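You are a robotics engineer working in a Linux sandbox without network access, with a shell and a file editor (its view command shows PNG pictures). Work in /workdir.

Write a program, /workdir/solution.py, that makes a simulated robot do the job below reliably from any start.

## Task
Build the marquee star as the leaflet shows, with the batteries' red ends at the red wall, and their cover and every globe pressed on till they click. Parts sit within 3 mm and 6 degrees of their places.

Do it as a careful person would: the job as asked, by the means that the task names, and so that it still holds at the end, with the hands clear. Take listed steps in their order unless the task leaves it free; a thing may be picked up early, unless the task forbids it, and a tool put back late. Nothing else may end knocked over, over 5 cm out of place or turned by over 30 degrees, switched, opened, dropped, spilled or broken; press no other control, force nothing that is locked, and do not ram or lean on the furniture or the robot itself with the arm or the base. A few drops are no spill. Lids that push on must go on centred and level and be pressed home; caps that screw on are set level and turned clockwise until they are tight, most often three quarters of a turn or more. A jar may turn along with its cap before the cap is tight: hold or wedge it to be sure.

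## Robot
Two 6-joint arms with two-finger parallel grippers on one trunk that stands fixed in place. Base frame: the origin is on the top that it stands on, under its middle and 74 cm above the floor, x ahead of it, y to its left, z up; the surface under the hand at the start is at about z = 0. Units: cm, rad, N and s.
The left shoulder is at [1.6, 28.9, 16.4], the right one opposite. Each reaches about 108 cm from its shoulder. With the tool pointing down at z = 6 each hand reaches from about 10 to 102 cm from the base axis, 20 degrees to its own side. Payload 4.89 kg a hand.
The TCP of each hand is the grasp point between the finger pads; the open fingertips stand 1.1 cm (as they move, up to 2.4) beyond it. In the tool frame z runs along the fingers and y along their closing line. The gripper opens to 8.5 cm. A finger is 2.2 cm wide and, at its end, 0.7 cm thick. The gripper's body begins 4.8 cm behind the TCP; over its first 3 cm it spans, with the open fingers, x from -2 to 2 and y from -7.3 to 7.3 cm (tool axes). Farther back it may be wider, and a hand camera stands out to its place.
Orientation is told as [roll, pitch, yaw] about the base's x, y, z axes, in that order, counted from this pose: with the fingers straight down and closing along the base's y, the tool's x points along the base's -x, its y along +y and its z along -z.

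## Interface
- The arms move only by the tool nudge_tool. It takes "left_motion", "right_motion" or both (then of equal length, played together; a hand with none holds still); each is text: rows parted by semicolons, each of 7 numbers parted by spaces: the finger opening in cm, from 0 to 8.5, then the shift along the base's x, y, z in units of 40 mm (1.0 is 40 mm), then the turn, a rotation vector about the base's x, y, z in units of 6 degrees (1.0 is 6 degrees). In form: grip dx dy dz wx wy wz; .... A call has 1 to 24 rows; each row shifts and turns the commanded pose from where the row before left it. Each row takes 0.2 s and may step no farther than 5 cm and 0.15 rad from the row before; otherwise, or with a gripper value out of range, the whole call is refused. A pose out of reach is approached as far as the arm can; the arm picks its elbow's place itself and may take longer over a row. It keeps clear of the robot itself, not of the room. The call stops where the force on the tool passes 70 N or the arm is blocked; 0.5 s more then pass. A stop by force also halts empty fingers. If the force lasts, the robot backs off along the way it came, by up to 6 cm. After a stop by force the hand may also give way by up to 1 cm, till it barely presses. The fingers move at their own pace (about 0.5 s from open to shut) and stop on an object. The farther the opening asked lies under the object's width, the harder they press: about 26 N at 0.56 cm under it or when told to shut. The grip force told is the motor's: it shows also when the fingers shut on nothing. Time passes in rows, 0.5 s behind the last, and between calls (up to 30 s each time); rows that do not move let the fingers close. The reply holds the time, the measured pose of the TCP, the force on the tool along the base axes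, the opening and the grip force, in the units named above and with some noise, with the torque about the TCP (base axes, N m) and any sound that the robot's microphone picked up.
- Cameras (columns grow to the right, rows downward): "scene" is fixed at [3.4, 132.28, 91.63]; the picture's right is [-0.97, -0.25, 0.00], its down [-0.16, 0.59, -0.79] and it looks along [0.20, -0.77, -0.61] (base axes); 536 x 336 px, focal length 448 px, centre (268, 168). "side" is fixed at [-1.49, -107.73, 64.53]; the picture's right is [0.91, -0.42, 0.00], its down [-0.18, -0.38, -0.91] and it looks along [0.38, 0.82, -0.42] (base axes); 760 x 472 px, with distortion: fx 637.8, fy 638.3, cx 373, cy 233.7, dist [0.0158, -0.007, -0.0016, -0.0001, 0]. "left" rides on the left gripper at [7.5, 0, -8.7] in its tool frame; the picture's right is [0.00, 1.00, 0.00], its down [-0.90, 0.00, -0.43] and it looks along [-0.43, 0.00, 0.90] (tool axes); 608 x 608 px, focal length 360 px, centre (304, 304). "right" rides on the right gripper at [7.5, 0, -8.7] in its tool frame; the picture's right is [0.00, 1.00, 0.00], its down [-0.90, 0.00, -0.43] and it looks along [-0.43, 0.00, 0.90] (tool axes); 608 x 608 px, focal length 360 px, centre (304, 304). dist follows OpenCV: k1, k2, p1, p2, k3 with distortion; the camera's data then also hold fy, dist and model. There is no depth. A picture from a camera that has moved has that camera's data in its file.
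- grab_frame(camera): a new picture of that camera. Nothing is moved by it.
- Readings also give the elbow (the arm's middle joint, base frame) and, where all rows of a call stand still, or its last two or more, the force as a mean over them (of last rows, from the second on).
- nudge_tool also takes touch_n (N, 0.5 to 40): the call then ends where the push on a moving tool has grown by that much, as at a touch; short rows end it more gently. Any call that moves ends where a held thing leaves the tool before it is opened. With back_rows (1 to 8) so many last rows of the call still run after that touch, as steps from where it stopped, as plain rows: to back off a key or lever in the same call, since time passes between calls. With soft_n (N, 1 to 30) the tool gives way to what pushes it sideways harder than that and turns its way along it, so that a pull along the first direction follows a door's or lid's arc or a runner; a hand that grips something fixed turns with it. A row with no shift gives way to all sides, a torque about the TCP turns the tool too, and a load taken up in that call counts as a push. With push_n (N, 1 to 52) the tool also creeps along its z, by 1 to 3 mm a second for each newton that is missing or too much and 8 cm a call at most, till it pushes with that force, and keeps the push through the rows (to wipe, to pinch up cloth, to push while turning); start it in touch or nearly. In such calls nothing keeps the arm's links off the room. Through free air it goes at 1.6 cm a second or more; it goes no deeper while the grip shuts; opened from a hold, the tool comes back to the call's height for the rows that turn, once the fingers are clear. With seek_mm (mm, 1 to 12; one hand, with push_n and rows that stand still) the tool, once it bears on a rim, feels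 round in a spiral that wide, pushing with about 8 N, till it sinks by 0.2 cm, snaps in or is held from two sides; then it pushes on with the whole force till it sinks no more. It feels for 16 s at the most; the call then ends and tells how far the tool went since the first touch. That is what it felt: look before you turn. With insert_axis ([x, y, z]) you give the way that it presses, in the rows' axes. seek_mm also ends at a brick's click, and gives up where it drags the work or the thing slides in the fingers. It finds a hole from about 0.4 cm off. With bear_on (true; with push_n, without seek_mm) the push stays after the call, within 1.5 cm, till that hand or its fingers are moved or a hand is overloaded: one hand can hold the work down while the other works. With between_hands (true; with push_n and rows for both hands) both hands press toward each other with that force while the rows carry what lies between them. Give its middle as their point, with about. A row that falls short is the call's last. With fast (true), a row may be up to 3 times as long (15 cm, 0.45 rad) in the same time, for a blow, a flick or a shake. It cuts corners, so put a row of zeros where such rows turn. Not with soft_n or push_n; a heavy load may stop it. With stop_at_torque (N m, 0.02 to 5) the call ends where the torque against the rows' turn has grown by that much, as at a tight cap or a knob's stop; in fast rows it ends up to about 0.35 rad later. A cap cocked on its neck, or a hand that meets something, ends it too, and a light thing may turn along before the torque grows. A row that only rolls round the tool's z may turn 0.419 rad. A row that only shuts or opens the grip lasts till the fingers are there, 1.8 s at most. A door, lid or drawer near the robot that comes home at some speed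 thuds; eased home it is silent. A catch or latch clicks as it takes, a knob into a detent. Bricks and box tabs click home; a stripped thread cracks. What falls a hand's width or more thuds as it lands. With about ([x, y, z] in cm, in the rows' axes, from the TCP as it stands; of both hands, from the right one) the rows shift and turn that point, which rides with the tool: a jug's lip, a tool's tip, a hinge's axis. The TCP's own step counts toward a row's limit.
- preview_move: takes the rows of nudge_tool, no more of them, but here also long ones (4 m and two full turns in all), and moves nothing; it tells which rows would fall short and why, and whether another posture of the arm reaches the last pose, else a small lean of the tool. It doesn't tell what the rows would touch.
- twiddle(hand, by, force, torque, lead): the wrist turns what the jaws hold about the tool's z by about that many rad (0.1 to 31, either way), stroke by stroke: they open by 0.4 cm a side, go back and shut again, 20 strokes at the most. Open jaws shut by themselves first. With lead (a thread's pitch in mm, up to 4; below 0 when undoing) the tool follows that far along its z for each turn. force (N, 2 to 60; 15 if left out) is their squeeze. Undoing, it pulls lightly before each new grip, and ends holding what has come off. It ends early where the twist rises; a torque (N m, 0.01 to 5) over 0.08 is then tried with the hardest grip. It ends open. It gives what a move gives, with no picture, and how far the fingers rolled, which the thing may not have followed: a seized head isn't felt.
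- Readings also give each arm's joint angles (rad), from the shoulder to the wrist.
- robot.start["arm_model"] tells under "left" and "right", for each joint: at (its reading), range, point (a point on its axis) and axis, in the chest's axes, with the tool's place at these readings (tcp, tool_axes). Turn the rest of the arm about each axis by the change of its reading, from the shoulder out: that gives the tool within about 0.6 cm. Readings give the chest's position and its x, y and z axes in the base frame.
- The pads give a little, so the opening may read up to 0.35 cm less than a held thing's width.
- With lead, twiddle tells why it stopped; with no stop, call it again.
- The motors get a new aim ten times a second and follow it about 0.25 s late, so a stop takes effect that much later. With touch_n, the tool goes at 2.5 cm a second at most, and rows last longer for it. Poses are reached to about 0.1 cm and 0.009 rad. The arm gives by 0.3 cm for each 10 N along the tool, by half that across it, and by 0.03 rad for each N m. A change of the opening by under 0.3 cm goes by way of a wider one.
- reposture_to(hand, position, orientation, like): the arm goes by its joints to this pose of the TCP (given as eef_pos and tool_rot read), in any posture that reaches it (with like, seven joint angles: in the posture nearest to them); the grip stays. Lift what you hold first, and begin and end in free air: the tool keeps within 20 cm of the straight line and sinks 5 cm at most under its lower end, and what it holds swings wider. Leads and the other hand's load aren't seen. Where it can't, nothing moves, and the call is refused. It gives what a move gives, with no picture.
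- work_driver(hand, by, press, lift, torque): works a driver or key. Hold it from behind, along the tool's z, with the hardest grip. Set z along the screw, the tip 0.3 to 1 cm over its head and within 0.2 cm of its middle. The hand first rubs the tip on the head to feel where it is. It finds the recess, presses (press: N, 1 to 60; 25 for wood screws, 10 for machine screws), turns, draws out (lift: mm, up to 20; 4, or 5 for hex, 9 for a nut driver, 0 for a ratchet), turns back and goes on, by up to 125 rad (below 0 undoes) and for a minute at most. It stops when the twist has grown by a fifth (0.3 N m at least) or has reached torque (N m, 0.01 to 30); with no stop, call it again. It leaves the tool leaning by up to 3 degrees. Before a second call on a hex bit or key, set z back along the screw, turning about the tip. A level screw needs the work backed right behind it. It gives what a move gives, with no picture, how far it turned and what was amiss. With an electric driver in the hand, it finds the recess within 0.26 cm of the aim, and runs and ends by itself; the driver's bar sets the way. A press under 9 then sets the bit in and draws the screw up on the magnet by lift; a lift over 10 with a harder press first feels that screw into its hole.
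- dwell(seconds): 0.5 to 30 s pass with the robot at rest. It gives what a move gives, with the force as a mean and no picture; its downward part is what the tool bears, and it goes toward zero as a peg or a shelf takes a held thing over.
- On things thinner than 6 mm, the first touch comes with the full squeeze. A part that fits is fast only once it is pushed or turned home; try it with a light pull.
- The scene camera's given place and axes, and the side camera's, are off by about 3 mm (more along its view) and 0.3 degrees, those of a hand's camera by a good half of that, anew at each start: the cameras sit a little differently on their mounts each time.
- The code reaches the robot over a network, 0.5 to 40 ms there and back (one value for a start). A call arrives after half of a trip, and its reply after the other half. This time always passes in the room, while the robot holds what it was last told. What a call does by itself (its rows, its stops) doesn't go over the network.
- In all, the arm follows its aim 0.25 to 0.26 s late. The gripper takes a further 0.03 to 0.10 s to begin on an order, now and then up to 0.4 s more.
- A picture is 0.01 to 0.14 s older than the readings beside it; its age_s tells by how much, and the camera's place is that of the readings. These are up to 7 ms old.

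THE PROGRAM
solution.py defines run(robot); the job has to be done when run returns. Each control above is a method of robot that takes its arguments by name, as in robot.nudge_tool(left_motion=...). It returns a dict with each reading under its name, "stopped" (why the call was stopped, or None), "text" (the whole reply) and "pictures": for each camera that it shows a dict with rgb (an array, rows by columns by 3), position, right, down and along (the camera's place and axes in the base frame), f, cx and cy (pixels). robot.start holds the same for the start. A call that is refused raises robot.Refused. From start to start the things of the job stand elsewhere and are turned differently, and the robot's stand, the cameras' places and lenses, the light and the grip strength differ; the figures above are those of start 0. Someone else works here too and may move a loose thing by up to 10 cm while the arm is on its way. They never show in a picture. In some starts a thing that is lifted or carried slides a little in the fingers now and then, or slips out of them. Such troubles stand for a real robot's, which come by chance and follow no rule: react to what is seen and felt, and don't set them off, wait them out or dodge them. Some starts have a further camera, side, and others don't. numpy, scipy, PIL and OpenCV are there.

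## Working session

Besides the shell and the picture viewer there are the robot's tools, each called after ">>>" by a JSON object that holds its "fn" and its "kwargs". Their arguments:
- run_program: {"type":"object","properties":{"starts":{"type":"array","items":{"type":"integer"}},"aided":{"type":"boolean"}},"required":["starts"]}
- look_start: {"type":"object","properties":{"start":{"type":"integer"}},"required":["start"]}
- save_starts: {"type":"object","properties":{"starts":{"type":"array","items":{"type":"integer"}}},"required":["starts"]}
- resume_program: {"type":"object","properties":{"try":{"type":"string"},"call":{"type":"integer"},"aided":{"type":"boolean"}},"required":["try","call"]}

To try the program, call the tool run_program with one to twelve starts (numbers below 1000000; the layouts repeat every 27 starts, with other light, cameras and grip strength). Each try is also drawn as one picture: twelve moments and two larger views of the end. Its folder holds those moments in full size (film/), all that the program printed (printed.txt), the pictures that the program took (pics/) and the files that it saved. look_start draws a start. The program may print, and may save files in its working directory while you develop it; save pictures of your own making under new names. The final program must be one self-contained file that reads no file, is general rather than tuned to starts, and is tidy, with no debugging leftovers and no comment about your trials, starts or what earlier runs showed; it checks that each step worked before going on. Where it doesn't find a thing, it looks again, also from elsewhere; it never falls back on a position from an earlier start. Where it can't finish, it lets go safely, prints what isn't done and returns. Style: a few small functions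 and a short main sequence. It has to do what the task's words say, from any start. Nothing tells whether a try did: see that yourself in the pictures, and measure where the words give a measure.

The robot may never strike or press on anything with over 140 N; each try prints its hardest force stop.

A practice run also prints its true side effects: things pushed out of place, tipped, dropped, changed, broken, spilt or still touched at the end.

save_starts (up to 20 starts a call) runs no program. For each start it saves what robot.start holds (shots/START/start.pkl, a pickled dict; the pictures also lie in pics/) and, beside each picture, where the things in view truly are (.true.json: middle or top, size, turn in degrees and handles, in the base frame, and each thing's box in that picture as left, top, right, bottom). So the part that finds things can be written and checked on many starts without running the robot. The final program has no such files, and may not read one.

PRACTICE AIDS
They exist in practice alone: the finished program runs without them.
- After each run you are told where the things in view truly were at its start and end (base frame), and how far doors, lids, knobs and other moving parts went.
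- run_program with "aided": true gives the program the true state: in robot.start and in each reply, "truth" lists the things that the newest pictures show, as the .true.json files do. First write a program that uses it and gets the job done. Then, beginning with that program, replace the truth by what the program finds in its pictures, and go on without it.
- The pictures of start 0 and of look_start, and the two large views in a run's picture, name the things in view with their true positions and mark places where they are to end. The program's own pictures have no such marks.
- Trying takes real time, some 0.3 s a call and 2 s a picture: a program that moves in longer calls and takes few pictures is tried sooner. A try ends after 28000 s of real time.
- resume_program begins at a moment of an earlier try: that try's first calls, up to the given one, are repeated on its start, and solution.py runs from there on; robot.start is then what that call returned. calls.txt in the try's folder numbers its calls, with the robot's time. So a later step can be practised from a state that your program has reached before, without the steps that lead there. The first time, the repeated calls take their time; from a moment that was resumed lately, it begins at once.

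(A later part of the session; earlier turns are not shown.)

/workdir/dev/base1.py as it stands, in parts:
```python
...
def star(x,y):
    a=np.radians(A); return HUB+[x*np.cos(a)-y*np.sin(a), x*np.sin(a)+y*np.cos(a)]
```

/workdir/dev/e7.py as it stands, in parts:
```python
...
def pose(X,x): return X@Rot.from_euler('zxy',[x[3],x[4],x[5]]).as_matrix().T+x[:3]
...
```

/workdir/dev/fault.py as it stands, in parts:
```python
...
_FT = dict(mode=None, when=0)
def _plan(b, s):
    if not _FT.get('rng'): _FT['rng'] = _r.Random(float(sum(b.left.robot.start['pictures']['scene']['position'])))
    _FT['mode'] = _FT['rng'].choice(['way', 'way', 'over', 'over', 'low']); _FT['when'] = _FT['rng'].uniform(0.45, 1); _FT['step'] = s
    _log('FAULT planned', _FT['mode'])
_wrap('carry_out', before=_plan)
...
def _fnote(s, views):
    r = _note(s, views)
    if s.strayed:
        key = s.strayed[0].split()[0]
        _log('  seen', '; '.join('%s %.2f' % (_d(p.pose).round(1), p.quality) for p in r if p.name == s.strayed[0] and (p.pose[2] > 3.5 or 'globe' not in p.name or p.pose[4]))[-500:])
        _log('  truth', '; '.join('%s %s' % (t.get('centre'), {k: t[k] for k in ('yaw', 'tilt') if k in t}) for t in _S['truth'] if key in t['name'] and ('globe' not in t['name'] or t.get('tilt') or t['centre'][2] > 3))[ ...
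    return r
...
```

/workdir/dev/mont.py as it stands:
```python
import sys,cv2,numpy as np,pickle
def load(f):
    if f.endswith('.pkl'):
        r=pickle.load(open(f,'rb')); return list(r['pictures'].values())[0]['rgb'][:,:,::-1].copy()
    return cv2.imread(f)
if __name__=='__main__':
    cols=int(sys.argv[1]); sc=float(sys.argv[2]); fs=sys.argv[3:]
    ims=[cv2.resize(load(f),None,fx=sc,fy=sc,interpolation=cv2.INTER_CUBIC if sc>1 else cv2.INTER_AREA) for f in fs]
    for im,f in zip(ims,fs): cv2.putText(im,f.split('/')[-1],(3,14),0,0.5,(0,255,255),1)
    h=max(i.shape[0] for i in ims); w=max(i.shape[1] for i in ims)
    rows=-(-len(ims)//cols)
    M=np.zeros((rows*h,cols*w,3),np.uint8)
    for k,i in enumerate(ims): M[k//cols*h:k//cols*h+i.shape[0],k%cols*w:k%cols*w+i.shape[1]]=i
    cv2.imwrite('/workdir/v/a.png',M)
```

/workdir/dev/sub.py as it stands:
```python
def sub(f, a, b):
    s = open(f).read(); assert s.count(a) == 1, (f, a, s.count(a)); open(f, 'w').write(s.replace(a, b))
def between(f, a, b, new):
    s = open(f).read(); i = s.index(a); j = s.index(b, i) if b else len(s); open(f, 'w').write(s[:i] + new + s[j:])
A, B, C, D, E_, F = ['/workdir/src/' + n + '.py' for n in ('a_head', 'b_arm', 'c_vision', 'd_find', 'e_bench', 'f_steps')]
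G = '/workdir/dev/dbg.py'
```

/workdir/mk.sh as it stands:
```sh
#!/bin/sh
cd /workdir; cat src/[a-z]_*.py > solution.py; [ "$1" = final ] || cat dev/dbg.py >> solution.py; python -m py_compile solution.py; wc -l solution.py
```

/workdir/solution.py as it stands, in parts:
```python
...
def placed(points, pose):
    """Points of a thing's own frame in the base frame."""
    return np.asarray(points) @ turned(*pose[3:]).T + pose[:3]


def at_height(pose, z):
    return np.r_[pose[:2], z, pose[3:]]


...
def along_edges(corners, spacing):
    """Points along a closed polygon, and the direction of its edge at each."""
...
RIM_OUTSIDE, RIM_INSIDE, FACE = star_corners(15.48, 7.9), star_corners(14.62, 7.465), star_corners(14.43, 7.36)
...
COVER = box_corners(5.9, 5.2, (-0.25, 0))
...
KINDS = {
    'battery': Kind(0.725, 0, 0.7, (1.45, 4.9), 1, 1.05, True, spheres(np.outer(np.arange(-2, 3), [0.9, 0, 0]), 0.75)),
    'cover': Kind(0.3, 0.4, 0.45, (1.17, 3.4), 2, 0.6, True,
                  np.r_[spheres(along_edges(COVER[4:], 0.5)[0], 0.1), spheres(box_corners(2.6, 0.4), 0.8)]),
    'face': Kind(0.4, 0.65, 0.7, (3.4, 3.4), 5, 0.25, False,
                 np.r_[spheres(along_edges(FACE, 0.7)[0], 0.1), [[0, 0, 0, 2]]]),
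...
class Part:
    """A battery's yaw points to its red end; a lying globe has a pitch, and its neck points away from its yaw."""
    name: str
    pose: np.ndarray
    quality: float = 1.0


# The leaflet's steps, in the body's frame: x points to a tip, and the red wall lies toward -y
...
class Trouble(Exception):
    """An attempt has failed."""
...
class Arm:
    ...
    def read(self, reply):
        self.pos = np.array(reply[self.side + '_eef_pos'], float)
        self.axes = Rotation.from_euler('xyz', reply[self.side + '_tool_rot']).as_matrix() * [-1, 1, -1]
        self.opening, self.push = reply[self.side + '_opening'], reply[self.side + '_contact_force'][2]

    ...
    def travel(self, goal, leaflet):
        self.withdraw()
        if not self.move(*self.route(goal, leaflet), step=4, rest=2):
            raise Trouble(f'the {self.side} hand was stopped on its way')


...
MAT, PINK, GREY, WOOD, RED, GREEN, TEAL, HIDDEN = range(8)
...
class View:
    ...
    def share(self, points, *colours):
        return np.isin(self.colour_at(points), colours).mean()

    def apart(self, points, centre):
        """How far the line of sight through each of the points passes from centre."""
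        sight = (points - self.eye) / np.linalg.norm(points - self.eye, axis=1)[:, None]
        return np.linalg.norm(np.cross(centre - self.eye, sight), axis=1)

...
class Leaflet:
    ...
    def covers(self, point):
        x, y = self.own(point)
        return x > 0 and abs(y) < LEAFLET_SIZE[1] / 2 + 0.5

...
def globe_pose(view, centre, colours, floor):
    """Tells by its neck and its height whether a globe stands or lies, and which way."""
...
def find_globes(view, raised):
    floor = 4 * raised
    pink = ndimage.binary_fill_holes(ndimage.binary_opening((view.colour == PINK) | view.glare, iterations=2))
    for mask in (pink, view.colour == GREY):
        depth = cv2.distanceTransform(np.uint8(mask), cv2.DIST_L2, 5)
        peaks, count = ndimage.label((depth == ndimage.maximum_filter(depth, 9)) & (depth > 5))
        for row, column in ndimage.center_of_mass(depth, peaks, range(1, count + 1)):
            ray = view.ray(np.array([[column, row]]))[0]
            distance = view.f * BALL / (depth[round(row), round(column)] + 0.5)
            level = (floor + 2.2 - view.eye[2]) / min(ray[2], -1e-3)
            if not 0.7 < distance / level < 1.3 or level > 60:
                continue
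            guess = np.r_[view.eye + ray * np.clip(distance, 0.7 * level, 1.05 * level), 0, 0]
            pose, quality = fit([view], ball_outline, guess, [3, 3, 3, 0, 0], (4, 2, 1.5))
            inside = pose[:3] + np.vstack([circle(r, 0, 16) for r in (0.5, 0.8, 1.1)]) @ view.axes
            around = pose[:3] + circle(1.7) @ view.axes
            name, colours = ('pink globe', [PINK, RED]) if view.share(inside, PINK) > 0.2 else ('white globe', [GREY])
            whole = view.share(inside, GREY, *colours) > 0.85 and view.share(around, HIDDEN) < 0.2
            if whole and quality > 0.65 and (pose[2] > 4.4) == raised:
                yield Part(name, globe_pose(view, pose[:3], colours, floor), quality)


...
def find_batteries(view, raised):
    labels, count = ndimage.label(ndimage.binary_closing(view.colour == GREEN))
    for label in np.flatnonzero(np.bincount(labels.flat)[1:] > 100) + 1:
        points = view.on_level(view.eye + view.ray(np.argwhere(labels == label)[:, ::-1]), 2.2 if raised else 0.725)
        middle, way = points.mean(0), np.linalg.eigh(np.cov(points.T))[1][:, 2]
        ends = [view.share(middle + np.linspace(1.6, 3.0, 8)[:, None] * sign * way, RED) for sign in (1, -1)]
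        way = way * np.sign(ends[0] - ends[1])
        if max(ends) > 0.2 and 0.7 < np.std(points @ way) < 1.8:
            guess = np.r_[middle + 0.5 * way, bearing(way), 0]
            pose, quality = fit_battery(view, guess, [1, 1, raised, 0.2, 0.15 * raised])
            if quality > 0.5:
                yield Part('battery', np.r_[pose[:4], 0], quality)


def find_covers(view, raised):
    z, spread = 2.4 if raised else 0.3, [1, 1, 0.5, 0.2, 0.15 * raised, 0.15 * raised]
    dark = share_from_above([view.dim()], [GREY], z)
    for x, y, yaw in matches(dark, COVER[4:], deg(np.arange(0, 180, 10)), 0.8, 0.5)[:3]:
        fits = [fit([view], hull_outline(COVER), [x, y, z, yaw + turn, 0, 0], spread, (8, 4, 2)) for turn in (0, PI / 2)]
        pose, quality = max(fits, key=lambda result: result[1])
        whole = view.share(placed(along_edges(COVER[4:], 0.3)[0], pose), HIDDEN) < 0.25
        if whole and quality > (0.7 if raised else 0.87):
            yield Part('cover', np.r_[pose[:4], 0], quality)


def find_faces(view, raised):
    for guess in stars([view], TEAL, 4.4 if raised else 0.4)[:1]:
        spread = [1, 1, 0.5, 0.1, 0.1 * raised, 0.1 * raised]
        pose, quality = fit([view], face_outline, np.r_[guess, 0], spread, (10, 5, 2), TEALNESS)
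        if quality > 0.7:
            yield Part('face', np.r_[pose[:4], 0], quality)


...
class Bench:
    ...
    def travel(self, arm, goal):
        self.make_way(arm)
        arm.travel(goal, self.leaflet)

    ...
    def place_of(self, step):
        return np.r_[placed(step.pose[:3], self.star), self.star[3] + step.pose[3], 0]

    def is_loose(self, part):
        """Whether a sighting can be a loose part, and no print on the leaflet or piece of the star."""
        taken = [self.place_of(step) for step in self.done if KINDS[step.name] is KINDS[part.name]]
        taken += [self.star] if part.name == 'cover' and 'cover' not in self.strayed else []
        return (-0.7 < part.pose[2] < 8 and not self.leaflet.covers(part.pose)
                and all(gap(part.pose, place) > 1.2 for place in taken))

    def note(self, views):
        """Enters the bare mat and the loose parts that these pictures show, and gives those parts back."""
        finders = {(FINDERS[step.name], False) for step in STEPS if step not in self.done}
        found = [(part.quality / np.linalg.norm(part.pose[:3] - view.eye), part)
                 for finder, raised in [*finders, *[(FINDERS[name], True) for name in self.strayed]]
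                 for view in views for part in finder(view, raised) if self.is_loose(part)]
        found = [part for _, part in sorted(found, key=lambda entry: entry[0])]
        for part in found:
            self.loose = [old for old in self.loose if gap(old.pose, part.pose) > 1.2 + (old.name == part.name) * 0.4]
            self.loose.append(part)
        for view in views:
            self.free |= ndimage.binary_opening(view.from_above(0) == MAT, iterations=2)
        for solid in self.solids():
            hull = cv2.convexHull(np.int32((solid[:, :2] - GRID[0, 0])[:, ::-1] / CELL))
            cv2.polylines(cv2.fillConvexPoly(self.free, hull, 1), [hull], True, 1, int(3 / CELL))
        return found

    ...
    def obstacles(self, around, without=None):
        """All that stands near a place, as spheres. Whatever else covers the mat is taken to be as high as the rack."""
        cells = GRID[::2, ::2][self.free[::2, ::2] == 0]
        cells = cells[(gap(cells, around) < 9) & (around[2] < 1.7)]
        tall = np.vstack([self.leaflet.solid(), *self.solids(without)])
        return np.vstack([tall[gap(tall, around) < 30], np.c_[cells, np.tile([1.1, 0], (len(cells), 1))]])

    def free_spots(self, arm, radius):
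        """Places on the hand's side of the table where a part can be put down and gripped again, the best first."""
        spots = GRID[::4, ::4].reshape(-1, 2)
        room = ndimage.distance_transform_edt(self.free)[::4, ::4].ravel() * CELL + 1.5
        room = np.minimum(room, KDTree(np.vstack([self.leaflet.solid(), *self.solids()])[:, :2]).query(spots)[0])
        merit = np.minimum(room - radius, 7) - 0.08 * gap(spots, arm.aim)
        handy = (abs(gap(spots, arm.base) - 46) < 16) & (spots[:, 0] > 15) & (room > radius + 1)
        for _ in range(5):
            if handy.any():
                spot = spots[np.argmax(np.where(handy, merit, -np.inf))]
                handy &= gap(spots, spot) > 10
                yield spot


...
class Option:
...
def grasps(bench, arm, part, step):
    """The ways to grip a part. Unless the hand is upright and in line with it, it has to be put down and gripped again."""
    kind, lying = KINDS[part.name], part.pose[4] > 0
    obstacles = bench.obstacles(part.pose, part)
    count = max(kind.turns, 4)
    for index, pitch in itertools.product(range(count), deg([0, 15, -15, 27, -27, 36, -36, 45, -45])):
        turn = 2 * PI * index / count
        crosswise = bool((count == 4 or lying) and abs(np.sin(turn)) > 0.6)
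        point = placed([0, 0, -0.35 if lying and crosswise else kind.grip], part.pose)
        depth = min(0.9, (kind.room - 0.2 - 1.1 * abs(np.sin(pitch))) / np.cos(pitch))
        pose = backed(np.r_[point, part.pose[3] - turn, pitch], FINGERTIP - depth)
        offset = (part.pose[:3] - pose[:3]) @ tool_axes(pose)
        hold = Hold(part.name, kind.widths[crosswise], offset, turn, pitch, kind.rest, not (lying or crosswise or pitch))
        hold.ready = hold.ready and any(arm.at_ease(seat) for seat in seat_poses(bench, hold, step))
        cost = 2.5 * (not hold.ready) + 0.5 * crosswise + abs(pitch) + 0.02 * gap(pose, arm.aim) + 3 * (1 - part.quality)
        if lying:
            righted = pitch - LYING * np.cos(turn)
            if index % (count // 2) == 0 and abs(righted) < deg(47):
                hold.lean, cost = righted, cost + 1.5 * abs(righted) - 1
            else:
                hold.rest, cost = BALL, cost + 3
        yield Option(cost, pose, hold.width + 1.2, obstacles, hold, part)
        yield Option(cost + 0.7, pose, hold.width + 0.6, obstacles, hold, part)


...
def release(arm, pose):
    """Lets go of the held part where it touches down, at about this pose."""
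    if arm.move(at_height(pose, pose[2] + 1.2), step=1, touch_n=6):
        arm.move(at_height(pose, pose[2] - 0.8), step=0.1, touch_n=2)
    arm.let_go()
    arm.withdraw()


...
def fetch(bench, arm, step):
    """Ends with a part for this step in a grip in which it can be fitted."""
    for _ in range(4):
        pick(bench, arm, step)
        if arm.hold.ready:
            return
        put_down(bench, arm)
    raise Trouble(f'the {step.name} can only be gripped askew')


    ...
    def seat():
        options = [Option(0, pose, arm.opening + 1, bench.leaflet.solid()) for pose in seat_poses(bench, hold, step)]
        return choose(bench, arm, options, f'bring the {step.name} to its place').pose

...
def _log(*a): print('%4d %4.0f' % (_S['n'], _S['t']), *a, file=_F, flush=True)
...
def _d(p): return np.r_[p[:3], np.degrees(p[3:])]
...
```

```bash
cd /workdir && python - <<'E'
exec(open('dev/sub.py').read())
sub(A,"""    quality: float = 1.0
""","""    quality: float = 1.0
    raised: bool = False  # whether it lies on something else than the table
""")
sub(D,"yield Part(name, globe_pose(view, pose[:3], colours, floor), quality)","yield Part(name, globe_pose(view, pose[:3], colours, floor), quality, raised)")
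sub(D,"yield Part('battery', np.r_[pose[:4], 0], quality)","yield Part('battery', np.r_[pose[:2], pose[2] - 0.5 * raised, pose[3], 0], quality, raised)")
sub(D,"yield Part('cover', np.r_[pose[:4], 0], quality)","yield Part('cover', np.r_[pose[:4], 0], quality, raised)")
sub(D,"yield Part('face', np.r_[pose[:4], 0], quality)","yield Part('face', np.r_[pose[:4], 0], quality, raised)")
sub(D,"""        whole = view.share(placed(along_edges(COVER[4:], 0.3)[0], pose), HIDDEN) < 0.25
""","""        plate = placed(along_edges(0.8 * COVER[4:], 0.3)[0], pose)
        whole = view.share(plate, HIDDEN) < 0.25 and view.share(plate, GREEN, RED) < 0.1
""")
between(E_,"    def is_loose","    def note",'''    def is_loose(self, part, view):
        """Whether a sighting can be a loose part, and no print on the leaflet or piece of the star."""
        kind, place = KINDS[part.name], part.pose[None, :3]
        in_body = cv2.pointPolygonTest(np.float32(placed(RIM_OUTSIDE, self.star)[:, :2]), part.pose[:2], False) > 0
        fitted = any(view.apart(place, self.place_of(step)[:3]) < 0.9 for step in self.done if KINDS[step.name] is kind)
        plausible = in_body or part.pose[2] > kind.rest + 1.2 if part.raised else not in_body
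        return plausible and -0.7 < part.pose[2] < 8 and not fitted and not self.leaflet.covers(part.pose)

''')
sub(E_,"if self.is_loose(part)]","if self.is_loose(part, view)]")
sub(E_,"hold.ready = hold.ready and any(","hold.ready &= not (part.raised and kind.clicks) and any(")
sub(E_,"+ 3 * (1 - part.quality)\n","+ 3 * (1 - part.quality)\n        cost -= 10 * part.raised  # it may lie in the way of the others\n")
sub(E_,"""    obstacles = bench.obstacles(part.pose, part)
""","""    obstacles = bench.obstacles(part.pose, part) - [0, 0, 0, 0.25 * part.raised]
""")
sub(F,"""touch_n=6):
            return False
        inside = lower""","""touch_n=6):
            raise Trouble(f'something is in the way of the {arm.hold.name}')
        inside = lower""")
sub(F,"""    for _ in range(5):
        bench.travel(arm, at_height(seat()""","""    for _ in range(4):
        bench.travel(arm, at_height(seat()""")
s=open('dev/fault.py').read()
s=s.replace("'%s %.2f' % (_d(p.pose).round(1), p.quality)","'%s %.2f%s' % (_d(p.pose).round(1), p.quality, 'R' * p.raised)").replace("[-500:]","[-300:]").replace("for p in r if","for p in (r if len(views) == 1 else s.loose) if")
s=s.replace("if key in t['name'] and","if key in t['name'] and ('cover' in key or 'cover' not in t['name']) and")
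open('dev/fault.py','w').write(s)
E
./mk.sh; cat dev/fault.py >> solution.py; python -m py_compile solution.py; python -c "
import cv2,numpy as np
print(cv2.pointPolygonTest(np.float32([[0,0],[1,0],[1,1]]), np.array([0.7,0.2]), False))"; ls runs/025_start30/pics | wc -l; ls runs/025_start36/pics/*.png | tr '\n' ' ' | sed 's/runs.025_start36.pics.//g'
```

```text
1137 solution.py
1.0
252
000_left.png 000_right.png 000_scene.png 000_side.png 005_left.png 008_left.png 012_left.png 015_left.png 022_right.png 025_right.png 029_right.png 032_right.png 036_right.png 039_right.png 043_right.png 047_right.png 051_right.png 057_right.png 075_left.png 078_left.png 082_left.png 085_left.png 091_right.png 095_right.png 098_right.png 101_right.png 105_right.png 108_right.png 111_right.png 116_right.png 121_right.png 124_right.png 128_right.png 133_right.png 143_right.png 174_right.png 182_left.png 186_left.png 189_left.png 192_left.png 198_right.png 201_right.png 204_right.png 207_right.png 210_right.png 214_right.png 217_right.png 221_right.png 226_right.png 229_right.png 232_right.png 236_right.png 239_right.png 257_right.png 267_right.png 277_left.png 280_left.png 283_left.png 286_left.png 291_right.png 295_right.png 298_right.png 301_right.png 304_right.png 307_right.png 310_right.png 315_right.png 319_right.png 322_right.png 325_right.png 332_left.png 335_left.png 338_left.png 341_left.png 347_right.png 350_right.png 353_right.png 356_right.png 359_right.png 362_right.png 365_right.png 369_right.png 374_right.png 377_right.png 380_right.png 387_left.png 390_left.png 393_left.png 396_left.png 401_right.png 404_right.png 408_right.png 411_right.png 414_right.png 417_right.png 420_right.png 424_right.png 428_right.png 432_right.png 435_right.png 438_right.png 452_left.png 455_left.png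 458_left.png 461_left.png 467_right.png 470_right.png 473_right.png 476_right.png 479_right.png 482_right.png 485_right.png 489_right.png 493_right.png 497_right.png 500_right.png 503_right.png 
```

```bash
cd /workdir && python - <<'E'
s=open('dev/fault.py').read()
s=s.replace("    _log('FAULT planned'","    if s.name in ('battery', 'cover') and _FT['rng'].random() < 0.45: _FT['mode'] = None\n    _log('FAULT planned'")
open('dev/fault.py','w').write(s)
E
./mk.sh; cat dev/fault.py >> solution.py; python -m py_compile solution.py
```

```text
1137 solution.py
```

>>> {"fn": "run_program", "kwargs": {"starts": [40,41,42,43,44,45], "aided": true}}

```text
start 40: the program ran to its end; ended at 1099 s after 491 calls; force stops 0; side effects: none; picture: runs/026_start40/film.png
truly, at the start (base frame, cm): marquee star middle [35.1, 13.0, 2.4], turned -90.0 degrees; star face middle [32.3, 46.2, 0.9], turned -105.0 degrees; green battery middle [20.4, -28.2, 0.7], turned -9.0 degrees; green battery middle [47.3, -27.2, 0.7], turned -16.0 degrees; battery cover middle [15.9, -19.2, 0.5], turned -71.0 degrees; pink globe middle [32.8, -7.1, 2.2], turned -90.0 degrees; white globe middle [32.8, -11.9, 2.2], turned -90.0 degrees; pink globe middle [32.8, -21.5, 2.2], turned -90.0 degrees; white globe middle [32.8, -16.7, 2.2], turned -90.0 degrees; pink globe middle [45.4, -7.8, 1.6], turned -104.0 degrees; white globe middle [20.5, -34.3, 1.6], turned -170.0 degrees; pink globe middle [51.9, -9.6, 1.6], turned 72.0 degrees; white globe middle [38.3, -21.5, 2.2], turned -90.0 degrees; pink globe middle [53.6, -25.5, 1.6], turned -15.0 degrees; white globe middle [52.7, -19.0, 1.6], turned 116.0 degrees; star leaflet middle [66.8, 11.4, 13.3], turned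 -93.0 degrees
truly, at the end (base frame, cm): marquee star middle [35.1, 13.0, 2.4], turned -90.0 degrees; star face middle [32.3, 46.2, 0.9], turned -105.0 degrees; green battery middle [32.3, 13.0, 1.7], turned -90.0 degrees; green battery middle [34.4, 7.1, 1.3], turned 12.0 degrees; battery cover middle [15.9, -19.2, 0.5], turned -71.0 degrees; pink globe middle [32.9, -7.1, 2.2], turned -90.0 degrees; white globe middle [32.9, -11.9, 2.2], turned -90.0 degrees; pink globe middle [32.8, -21.5, 2.2], turned -90.0 degrees; white globe middle [32.9, -16.7, 2.2], turned -90.0 degrees; pink globe middle [45.4, -7.8, 1.6], turned -104.0 degrees; white globe middle [20.5, -34.3, 1.6], turned -170.0 degrees; pink globe middle [51.9, -9.6, 1.6], turned 72.0 degrees; white globe middle [38.4, -21.6, 2.2], turned -89.0 degrees; pink globe middle [53.6, -25.5, 1.6], turned -15.0 degrees; white globe middle [52.7, -19.0, 1.6], turned 116.0 degrees
Fitting a battery: the battery left the fingers.
Fitting a battery: the battery left the fingers.
Fitting a battery: there is no way to grip a battery.
Fitting a battery: there is no way to grip a battery.
Fitting a battery: there is no way to grip a battery.
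Fitting a battery: there is no way to grip a battery.
Fitting a battery: there is no way to grip a battery.
Fitting a battery: there is no way to grip a battery.
Not fitted: battery, cover, face, white globe, white globe, pink globe.

start 41: the program ran to its end; ended at 1036 s after 451 calls; force stops 0; side effects: none; picture: runs/026_start41/film.png
truly, at the start (base frame, cm): marquee star middle [27.7, 14.1, 2.4], turned -89.0 degrees; star face middle [50.9, 48.2, 0.9], turned 97.0 degrees; green battery middle [11.6, -8.2, 0.7], turned 113.0 degrees; green battery middle [16.9, -27.3, 0.7], turned -120.0 degrees; battery cover middle [13.2, -16.6, 0.5], turned 78.0 degrees; pink globe middle [33.0, -7.8, 2.2], turned -90.0 degrees; white globe middle [24.4, -14.0, 1.6], turned 53.0 degrees; pink globe middle [33.1, -22.2, 2.2], turned -90.0 degrees; white globe middle [33.0, -17.4, 2.2], turned -90.0 degrees; pink globe middle [48.1, 0.0, 1.6], turned 28.0 degrees; white globe middle [30.3, -36.0, 1.6], turned -180.0 degrees; pink globe middle [38.5, -12.6, 2.2], turned -90.0 degrees; white globe middle [38.6, -22.2, 2.2], turned -90.0 degrees; pink globe middle [38.6, -35.7, 1.6], turned -95.0 degrees; white globe middle [38.5, -17.4, 2.2], turned -90.0 degrees; star leaflet middle [65.0, 5.1, 13.3], turned -87.0 degrees
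truly, at the end (base frame, cm): marquee star middle [27.7, 14.0, 2.4], turned -89.0 degrees; star face middle [50.9, 48.2, 0.9], turned 97.0 degrees; green battery middle [24.8, 14.0, 1.7], turned -89.0 degrees; battery cover middle [13.2, -16.6, 0.5], turned 78.0 degrees; pink globe middle [33.0, -7.8, 2.2], turned -90.0 degrees; white globe middle [24.4, -14.0, 1.6], turned 53.0 degrees; pink globe middle [33.1, -22.2, 2.2], turned -90.0 degrees; white globe middle [33.0, -17.4, 2.2], turned -90.0 degrees; pink globe middle [48.1, 0.0, 1.6], turned 28.0 degrees; white globe middle [30.3, -36.0, 1.6], turned -180.0 degrees; pink globe middle [38.5, -12.6, 2.2], turned -90.0 degrees; white globe middle [38.6, -22.2, 2.2], turned -90.0 degrees; pink globe middle [38.6, -35.7, 1.6], turned -95.0 degrees; white globe middle [38.5, -17.4, 2.2], turned -90.0 degrees
Fitting a battery: the battery left the fingers.
Fitting a battery: there is no way to grip a battery.
Fitting a battery: there is no way to grip a battery.
Fitting a battery: there is no way to grip a battery.
Fitting a battery: there is no way to grip a battery.
Fitting a battery: there is no way to grip a battery.
Fitting a battery: there is no way to grip a battery.
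Not fitted: battery, cover, face, white globe, white globe, pink globe.

start 42: the program ran to its end; ended at 971 s after 433 calls; force stops 0; side effects: none; picture: runs/026_start42/film.png
truly, at the start (base frame, cm): marquee star middle [28.8, 20.4, 2.4], turned -91.0 degrees; star face middle [26.9, 53.6, 0.9], turned 176.0 degrees; green battery middle [10.4, 6.9, 0.7], turned 65.0 degrees; green battery middle [18.3, -30.6, 0.7], turned 24.0 degrees; battery cover middle [14.1, -19.8, 0.5], turned -70.0 degrees; pink globe middle [27.8, -2.1, 2.2], turned -90.0 degrees; white globe middle [24.0, -6.6, 1.2], turned -83.0 degrees; pink globe middle [27.8, -16.5, 2.2], turned -90.0 degrees; white globe middle [24.4, -11.9, 1.6], turned -100.0 degrees; pink globe middle [44.2, -3.1, 1.6], turned 88.0 degrees; white globe middle [30.6, -24.4, 1.6], turned -2.0 degrees; pink globe middle [50.8, -6.6, 1.6], turned 153.0 degrees; white globe middle [42.3, -8.6, 1.6], turned -11.0 degrees; pink globe middle [41.6, -24.6, 1.6], turned 111.0 degrees; white globe middle [33.3, -11.7, 2.2], turned -90.0 degrees; star leaflet middle [58.8, 29.6, 13.3], turned -80.0 degrees
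truly, at the end (base frame, cm): marquee star middle [28.8, 20.6, 2.4], turned -91.0 degrees; star face middle [26.9, 53.6, 0.9], turned 176.0 degrees; green battery middle [16.6, 13.0, 4.9], turned 38.0 degrees; green battery middle [26.0, 20.6, 1.7], turned -90.0 degrees; battery cover middle [14.1, -19.8, 0.5], turned -70.0 degrees; pink globe middle [27.8, -2.1, 2.2], turned -90.0 degrees; white globe middle [24.0, -6.6, 1.2], turned -83.0 degrees; pink globe middle [27.8, -16.5, 2.2], turned -90.0 degrees; white globe middle [24.4, -11.9, 1.6], turned -100.0 degrees; pink globe middle [44.2, -3.1, 1.6], turned 88.0 degrees; white globe middle [30.6, -24.4, 1.6], turned -2.0 degrees; pink globe middle [50.8, -6.6, 1.6], turned 153.0 degrees; white globe middle [42.3, -8.6, 1.6], turned -11.0 degrees; pink globe middle [41.6, -24.6, 1.6], turned 111.0 degrees; white globe middle [33.3, -11.7, 2.2], turned -90.0 degrees
Fitting a battery: the battery left the fingers.
Fitting a battery: there is no way to grip a battery.
Fitting a battery: there is no way to grip a battery.
Fitting a battery: there is no way to grip a battery.
Fitting a battery: there is no way to grip a battery.
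Fitting a battery: there is no way to grip a battery.
Fitting a battery: there is no way to grip a battery.
Not fitted: battery, cover, face, white globe, white globe, pink globe.

start 43: the program ran to its end; ended at 1401 s after 732 calls; force stops 0; side effects: none; picture: runs/026_start43/film.png
truly, at the start (base frame, cm): marquee star middle [34.2, 3.2, 2.4], turned -88.0 degrees; star face middle [31.2, 45.0, 0.9], turned -102.0 degrees; green battery middle [41.7, -22.3, 0.7], turned -157.0 degrees; green battery middle [12.0, 12.5, 0.7], turned 141.0 degrees; battery cover middle [0.9, -24.2, 0.5], turned 31.0 degrees; pink globe middle [28.8, -18.2, 2.2], turned -92.0 degrees; white globe middle [6.4, -12.9, 1.6], turned 99.0 degrees; pink globe middle [14.7, -33.8, 1.6], turned -161.0 degrees; white globe middle [9.1, -19.9, 1.6], turned -6.0 degrees; pink globe middle [34.3, -18.5, 2.2], turned -92.0 degrees; white globe middle [21.2, -41.6, 1.6], turned 38.0 degrees; pink globe middle [34.1, -23.3, 2.2], turned -92.0 degrees; white globe middle [33.8, -32.8, 2.2], turned -92.0 degrees; pink globe middle [31.0, -42.7, 1.2], turned -170.0 degrees; white globe middle [33.9, -28.1, 2.2], turned -92.0 degrees; star leaflet middle [62.1, 6.1, 13.3], turned -90.0 degrees
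truly, at the end (base frame, cm): marquee star middle [34.2, 3.2, 2.4], turned -88.0 degrees; star face middle [31.7, 2.4, 4.5], turned 128.0 degrees; green battery middle [31.3, 3.1, 1.7], turned -88.0 degrees; green battery middle [34.1, 3.2, 1.7], turned -88.0 degrees; battery cover middle [32.7, 3.2, 3.0], turned 92.0 degrees; pink globe middle [47.9, -2.6, 1.2], turned -86.0 degrees; white globe middle [30.9, 8.1, 5.6], turned 119.0 degrees; pink globe middle [14.7, -33.8, 1.6], turned -161.0 degrees; white globe middle [9.1, -19.9, 1.6], turned -6.0 degrees; pink globe middle [43.0, 3.6, 5.6], turned -104.0 degrees; white globe middle [21.2, -41.6, 1.6], turned 38.0 degrees; pink globe middle [34.1, -23.3, 2.2], turned -92.0 degrees; white globe middle [36.8, 6.4, 5.6], turned -1.0 degrees; pink globe middle [31.0, -42.7, 1.2], turned -170.0 degrees; white globe middle [33.9, -28.1, 2.2], turned -92.0 degrees; globe holder middle [31.2, -27.9, 0.6], turned -92.0 degrees
Fitting a battery: the battery left the fingers.
Fitting a face: the face left the fingers.
Fitting a white globe: the white globe left the fingers.
Fitting a white globe: the white globe left the fingers.
Fitting a pink globe: the pink globe left the fingers.
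The star is built.

start 44: the program ran to its end; ended at 2126 s after 1054 calls; force stops 0; side effects: none; picture: runs/026_start44/film.png
truly, at the start (base frame, cm): marquee star middle [35.1, 8.0, 2.4], turned -90.0 degrees; star face middle [32.0, 40.1, 0.9], turned 5.0 degrees; green battery middle [11.0, 4.5, 0.7], turned -66.0 degrees; green battery middle [26.5, -36.4, 0.7], turned -157.0 degrees; battery cover middle [15.0, -29.7, 0.5], turned -81.0 degrees; pink globe middle [32.8, -12.1, 2.2], turned -90.0 degrees; white globe middle [32.8, -16.9, 2.2], turned -90.0 degrees; pink globe middle [32.8, -26.5, 2.2], turned -90.0 degrees; white globe middle [32.8, -21.7, 2.2], turned -90.0 degrees; pink globe middle [38.3, -12.1, 2.2], turned -90.0 degrees; white globe middle [34.9, -39.1, 1.6], turned -15.0 degrees; pink globe middle [46.6, -16.6, 1.6], turned -64.0 degrees; white globe middle [49.9, -31.0, 1.6], turned 135.0 degrees; pink globe middle [58.8, -27.3, 1.6], turned -41.0 degrees; white globe middle [54.1, -21.1, 1.6], turned -37.0 degrees; star leaflet middle [64.5, 4.9, 13.3], turned -99.0 degrees
truly, at the end (base frame, cm): marquee star middle [34.8, 7.9, 2.4], turned -90.0 degrees; star face middle [33.8, 9.3, 4.5], turned -18.0 degrees; green battery middle [34.7, 7.9, 1.7], turned -91.0 degrees; battery cover middle [33.3, 7.9, 3.0], turned -90.0 degrees; pink globe middle [46.1, -3.3, 1.2], turned -95.0 degrees; white globe middle [31.7, 12.9, 5.6], turned -80.0 degrees; pink globe middle [32.8, -26.5, 2.2], turned -90.0 degrees; white globe middle [32.8, -21.7, 2.2], turned -90.0 degrees; pink globe middle [43.6, 7.9, 5.6], turned -75.0 degrees; white globe middle [37.5, 11.0, 5.6], turned 49.0 degrees;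 pink globe middle [46.6, -16.6, 1.6], turned -64.0 degrees; white globe middle [49.9, -31.0, 1.6], turned 135.0 degrees; pink globe middle [58.8, -27.3, 1.6], turned -41.0 degrees; white globe middle [54.1, -21.1, 1.6], turned -37.0 degrees
Fitting a battery: the battery left the fingers.
Fitting a cover: the cover left the fingers.
Fitting a cover: the fingers missed the cover.
Fitting a cover: the fingers missed the cover.
Fitting a cover: the fingers missed the cover.
Fitting a cover: the fingers missed the cover.
Fitting a face: the face left the fingers.
Fitting a white globe: the white globe left the fingers.
Fitting a white globe: the white globe left the fingers.
Fitting a pink globe: the pink globe left the fingers.
The star is built.

start 45: the program ran to its end; ended at 2124 s after 1192 calls; force stops 0; side effects: none; picture: runs/026_start45/film.png
truly, at the start (base frame, cm): marquee star middle [37.3, 14.4, 2.4], turned -92.0 degrees; star face middle [32.9, 49.1, 0.9], turned -79.0 degrees; green battery middle [17.1, 16.2, 0.7], turned -163.0 degrees; green battery middle [20.8, -16.0, 0.7], turned -136.0 degrees; battery cover middle [11.9, -18.7, 0.5], turned 86.0 degrees; pink globe middle [32.8, -7.1, 2.2], turned -90.0 degrees; white globe middle [20.8, -12.8, 1.2], turned -53.0 degrees; pink globe middle [32.8, -21.5, 2.2], turned -90.0 degrees; white globe middle [32.8, -16.7, 2.2], turned -90.0 degrees; pink globe middle [38.3, -7.1, 2.2], turned -90.0 degrees; white globe middle [26.1, -28.8, 1.6], turned -119.0 degrees; pink globe middle [38.3, -11.9, 2.2], turned -90.0 degrees; white globe middle [53.9, -14.6, 1.6], turned -38.0 degrees; pink globe middle [35.3, -32.4, 1.6], turned 9.0 degrees; white globe middle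 [46.0, -13.0, 1.6], turned -165.0 degrees; star leaflet middle [65.2, 21.0, 13.3], turned -95.0 degrees
truly, at the end (base frame, cm): marquee star middle [37.0, 14.3, 2.4], turned -92.0 degrees; star face middle [36.8, 14.3, 4.5], turned -92.0 degrees; green battery middle [34.2, 14.4, 1.7], turned -92.0 degrees; green battery middle [36.9, 14.3, 1.7], turned -92.0 degrees; battery cover middle [35.5, 14.4, 3.0], turned 88.0 degrees; pink globe middle [45.8, 13.9, 5.6], turned -88.0 degrees; white globe middle [19.5, -10.9, 1.2], turned 29.0 degrees; pink globe middle [32.8, -21.5, 2.2], turned -90.0 degrees; white globe middle [32.8, -16.7, 2.2], turned -90.0 degrees; pink globe middle [38.3, -7.1, 2.2], turned -90.0 degrees; white globe middle [39.9, 17.2, 5.6], turned -72.0 degrees; pink globe middle [38.3, -11.9, 2.2], turned -90.0 degrees; white globe middle [53.9, -14.6, 1.6], turned -38.0 degrees; pink globe middle [35.3, -32.4, 1.6], turned 9.0 degrees; white globe middle [34.1, 19.4, 5.6], turned -127.0 degrees
Fitting a battery: the fingers missed the battery.
Fitting a battery: there is no way to grip a battery.
Fitting a battery: the fingers missed the battery.
Fitting a battery: the battery left the fingers.
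Fitting a battery: there is no way to grip a battery.
Fitting a face: the fingers missed the face.
Fitting a face: the face left the fingers.
Fitting a white globe: the white globe left the fingers.
Fitting a white globe: the white globe left the fingers.
Fitting a pink globe: the pink globe left the fingers.
The star is built.
```

```bash
cd /workdir; for s in 40 41 42; do echo "=== $s"; grep -E "FAULT d|TROUBLE|seen|truth|choose grip|STEP" runs/026_start$s/trace.txt | cut -c1-260 | sed -n '/STEP 1/,$p' | head -16; done
```

```text
=== 40
 229  474 STEP 1 battery real 614
 229  474 TROUBLE there is no way to grip a battery  11: the arm would meet the robot's body; sho  2: the arm would meet the robot's body; shor
 281  565   seen [34.8  7.1 -0.1 11.8  0. ] 0.89R
 281  565   truth [32.3, 13.0, 1.7] {'yaw': -90.0, 'tilt': 26}; [34.4, 7.1, 1.3] {'yaw': 12.0, 'tilt': 7}; [23.1, -8.0, 0.5] {'yaw': -90.0, 'tilt': 0}
 281  565 TROUBLE there is no way to grip a battery  11: the arm would meet the robot's body; sho  2: the arm would meet the robot's body; shor
 333  689   seen [34.8  7.1 -0.1 12.1  0. ] 0.88R
 333  689   truth [32.3, 13.0, 1.7] {'yaw': -90.0, 'tilt': 26}; [34.4, 7.1, 1.3] {'yaw': 12.0, 'tilt': 7}; [23.1, -8.0, 0.5] {'yaw': -90.0, 'tilt': 0}
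 333  689 TROUBLE there is no way to grip a battery  11: the arm would meet the robot's body; sho  2: the arm would meet the robot's body; shor
 385  813   seen [34.8  7.1 -0.1 11.8  0. ] 0.92R
 385  813   truth [32.3, 13.0, 1.7] {'yaw': -90.0, 'tilt': 26}; [34.4, 7.1, 1.3] {'yaw': 12.0, 'tilt': 7}; [23.1, -8.0, 0.5] {'yaw': -90.0, 'tilt': 0}
 385  813 TROUBLE there is no way to grip a battery  11: the arm would meet the robot's body; sho  2: the arm would meet the robot's body; shor
 437  936   seen [34.8  7.1 -0.2 12.1  0. ] 0.90R
 437  936   truth [32.3, 13.0, 1.7] {'yaw': -90.0, 'tilt': 26}; [34.4, 7.1, 1.3] {'yaw': 12.0, 'tilt': 7}; [23.1, -8.0, 0.5] {'yaw': -90.0, 'tilt': 0}
 437  936 TROUBLE there is no way to grip a battery  11: the arm would meet the robot's body; sho  2: the arm would meet the robot's body; shor
 489 1060   seen [34.8  7.1 -0.1 12.   0. ] 0.86R
 489 1060   truth [32.3, 13.0, 1.7] {'yaw': -90.0, 'tilt': 26}; [34.4, 7.1, 1.3] {'yaw': 12.0, 'tilt': 7}; [23.1, -8.0, 0.5] {'yaw': -90.0, 'tilt': 0}
=== 41
 159  330 STEP 1 battery real 468
 160  330   choose grip a battery cost 3.81 [ 17.99   0.41   2.66  31.56 -45.  ] clear 0.58 [19.65  1.42  0.73 31.56  0.  ] q0.95 RELAY lean -45
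 163  337 TROUBLE there is no way to grip a battery
 216  436   seen [19.7  1.4  0.7 31.7  0. ] 0.92
 216  436   truth [19.8, 1.5, 0.7] {'yaw': 32.0, 'tilt': 19}; [24.8, 14.0, 1.7] {'yaw': -89.0, 'tilt': 8}; [23.1, -8.0, 0.5] {'yaw': -90.0, 'tilt': 0}
 217  436   choose grip a battery cost 3.97 [ 18.02   0.37   2.66  31.69 -45.  ] clear 0.53 [19.67  1.39  0.73 31.69  0.  ] q0.92 RELAY lean -45
 220  474   seen 
 220  474   truth [19.8, 1.5, 0.7] {'yaw': 32.0, 'tilt': 19}; [24.8, 14.0, 1.7] {'yaw': -89.0, 'tilt': 8}; [23.1, -8.0, 0.5] {'yaw': -90.0, 'tilt': 0}
 220  474 TROUBLE there is no way to grip a battery
 273  572   seen [19.7  1.4  0.7 31.7  0. ] 0.90
 273  572   truth [19.8, 1.5, 0.7] {'yaw': 32.0, 'tilt': 19}; [24.8, 14.0, 1.7] {'yaw': -89.0, 'tilt': 8}; [23.1, -8.0, 0.5] {'yaw': -90.0, 'tilt': 0}
 274  572   choose grip a battery cost 4.03 [ 18.03   0.37   2.66  31.67 -45.  ] clear 0.54 [19.68  1.39  0.73 31.67  0.  ] q0.90 RELAY lean -45
 277  611   seen 
 277  611   truth [19.8, 1.5, 0.7] {'yaw': 32.0, 'tilt': 19}; [24.8, 14.0, 1.7] {'yaw': -89.0, 'tilt': 8}; [23.1, -8.0, 0.5] {'yaw': -90.0, 'tilt': 0}
 277  611 TROUBLE there is no way to grip a battery
 330  710   seen [19.7  1.4  0.7 31.7  0. ] 0.89
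=== 42
 163  331 STEP 1 battery real 479
 163  331 TROUBLE there is no way to grip a battery  11: the arm would meet the robot's body; sho  2: the arm would meet the robot's body; shor
 215  427   seen [15.9 16.4  0.7  4.6  0. ] 0.69; [17.1 14.7 -0.6 25.8  0. ] 0.63R; [16.4 12.6  3.2 46.8  0. ] 0.73R
 215  427   truth [16.6, 13.0, 4.9] {'yaw': 38.0, 'tilt': 41}; [26.0, 20.6, 1.7] {'yaw': -90.0, 'tilt': 14}; [18.1, -3.0, 0.5] {'yaw': -90.0, 'tilt': 0}
 219  427 TROUBLE there is no way to grip a battery  10: the arm would meet the robot's body; sho  10: the arm would meet the robot's body; sho
 271  552   seen [16.4 12.6  3.3 45.8  0. ] 0.74R
 271  552   truth [16.6, 13.0, 4.9] {'yaw': 38.0, 'tilt': 41}; [26.0, 20.6, 1.7] {'yaw': -90.0, 'tilt': 14}; [18.1, -3.0, 0.5] {'yaw': -90.0, 'tilt': 0}
 271  552 TROUBLE there is no way to grip a battery  10: the arm would meet the robot's body; sho  10: the arm would meet the robot's body; sho
 323  679   seen [16.2 12.9  3.7 31.6  0. ] 0.78R
 323  679   truth [16.6, 13.0, 4.9] {'yaw': 38.0, 'tilt': 41}; [26.0, 20.6, 1.7] {'yaw': -90.0, 'tilt': 14}; [18.1, -3.0, 0.5] {'yaw': -90.0, 'tilt': 0}
 323  679 TROUBLE there is no way to grip a battery  10: the arm would meet the robot's body; sho  10: the arm would meet the robot's body; sho
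 375  806   seen [15.9 16.4  0.7  4.2  0. ] 0.71; [16.4 12.6  3.2 45.1  0. ] 0.76R
 375  806   truth [16.6, 13.0, 4.9] {'yaw': 38.0, 'tilt': 41}; [26.0, 20.6, 1.7] {'yaw': -90.0, 'tilt': 14}; [18.1, -3.0, 0.5] {'yaw': -90.0, 'tilt': 0}
 379  806 TROUBLE there is no way to grip a battery  10: the arm would meet the robot's body; sho  10: the arm would meet the robot's body; sho
 431  932   seen [16.4 12.6  3.2 45.5  0. ] 0.74R
 431  932   truth [16.6, 13.0, 4.9] {'yaw': 38.0, 'tilt': 41}; [26.0, 20.6, 1.7] {'yaw': -90.0, 'tilt': 14}; [18.1, -3.0, 0.5] {'yaw': -90.0, 'tilt': 0}
```

```bash
cd /workdir && F=""; for s in 40 41 42; do F="$F $(ls runs/026_start$s/pics/*_right.png | tail -3)"; done; python dev/mont.py 3 0.72 $F
```

```text
(no output)
```

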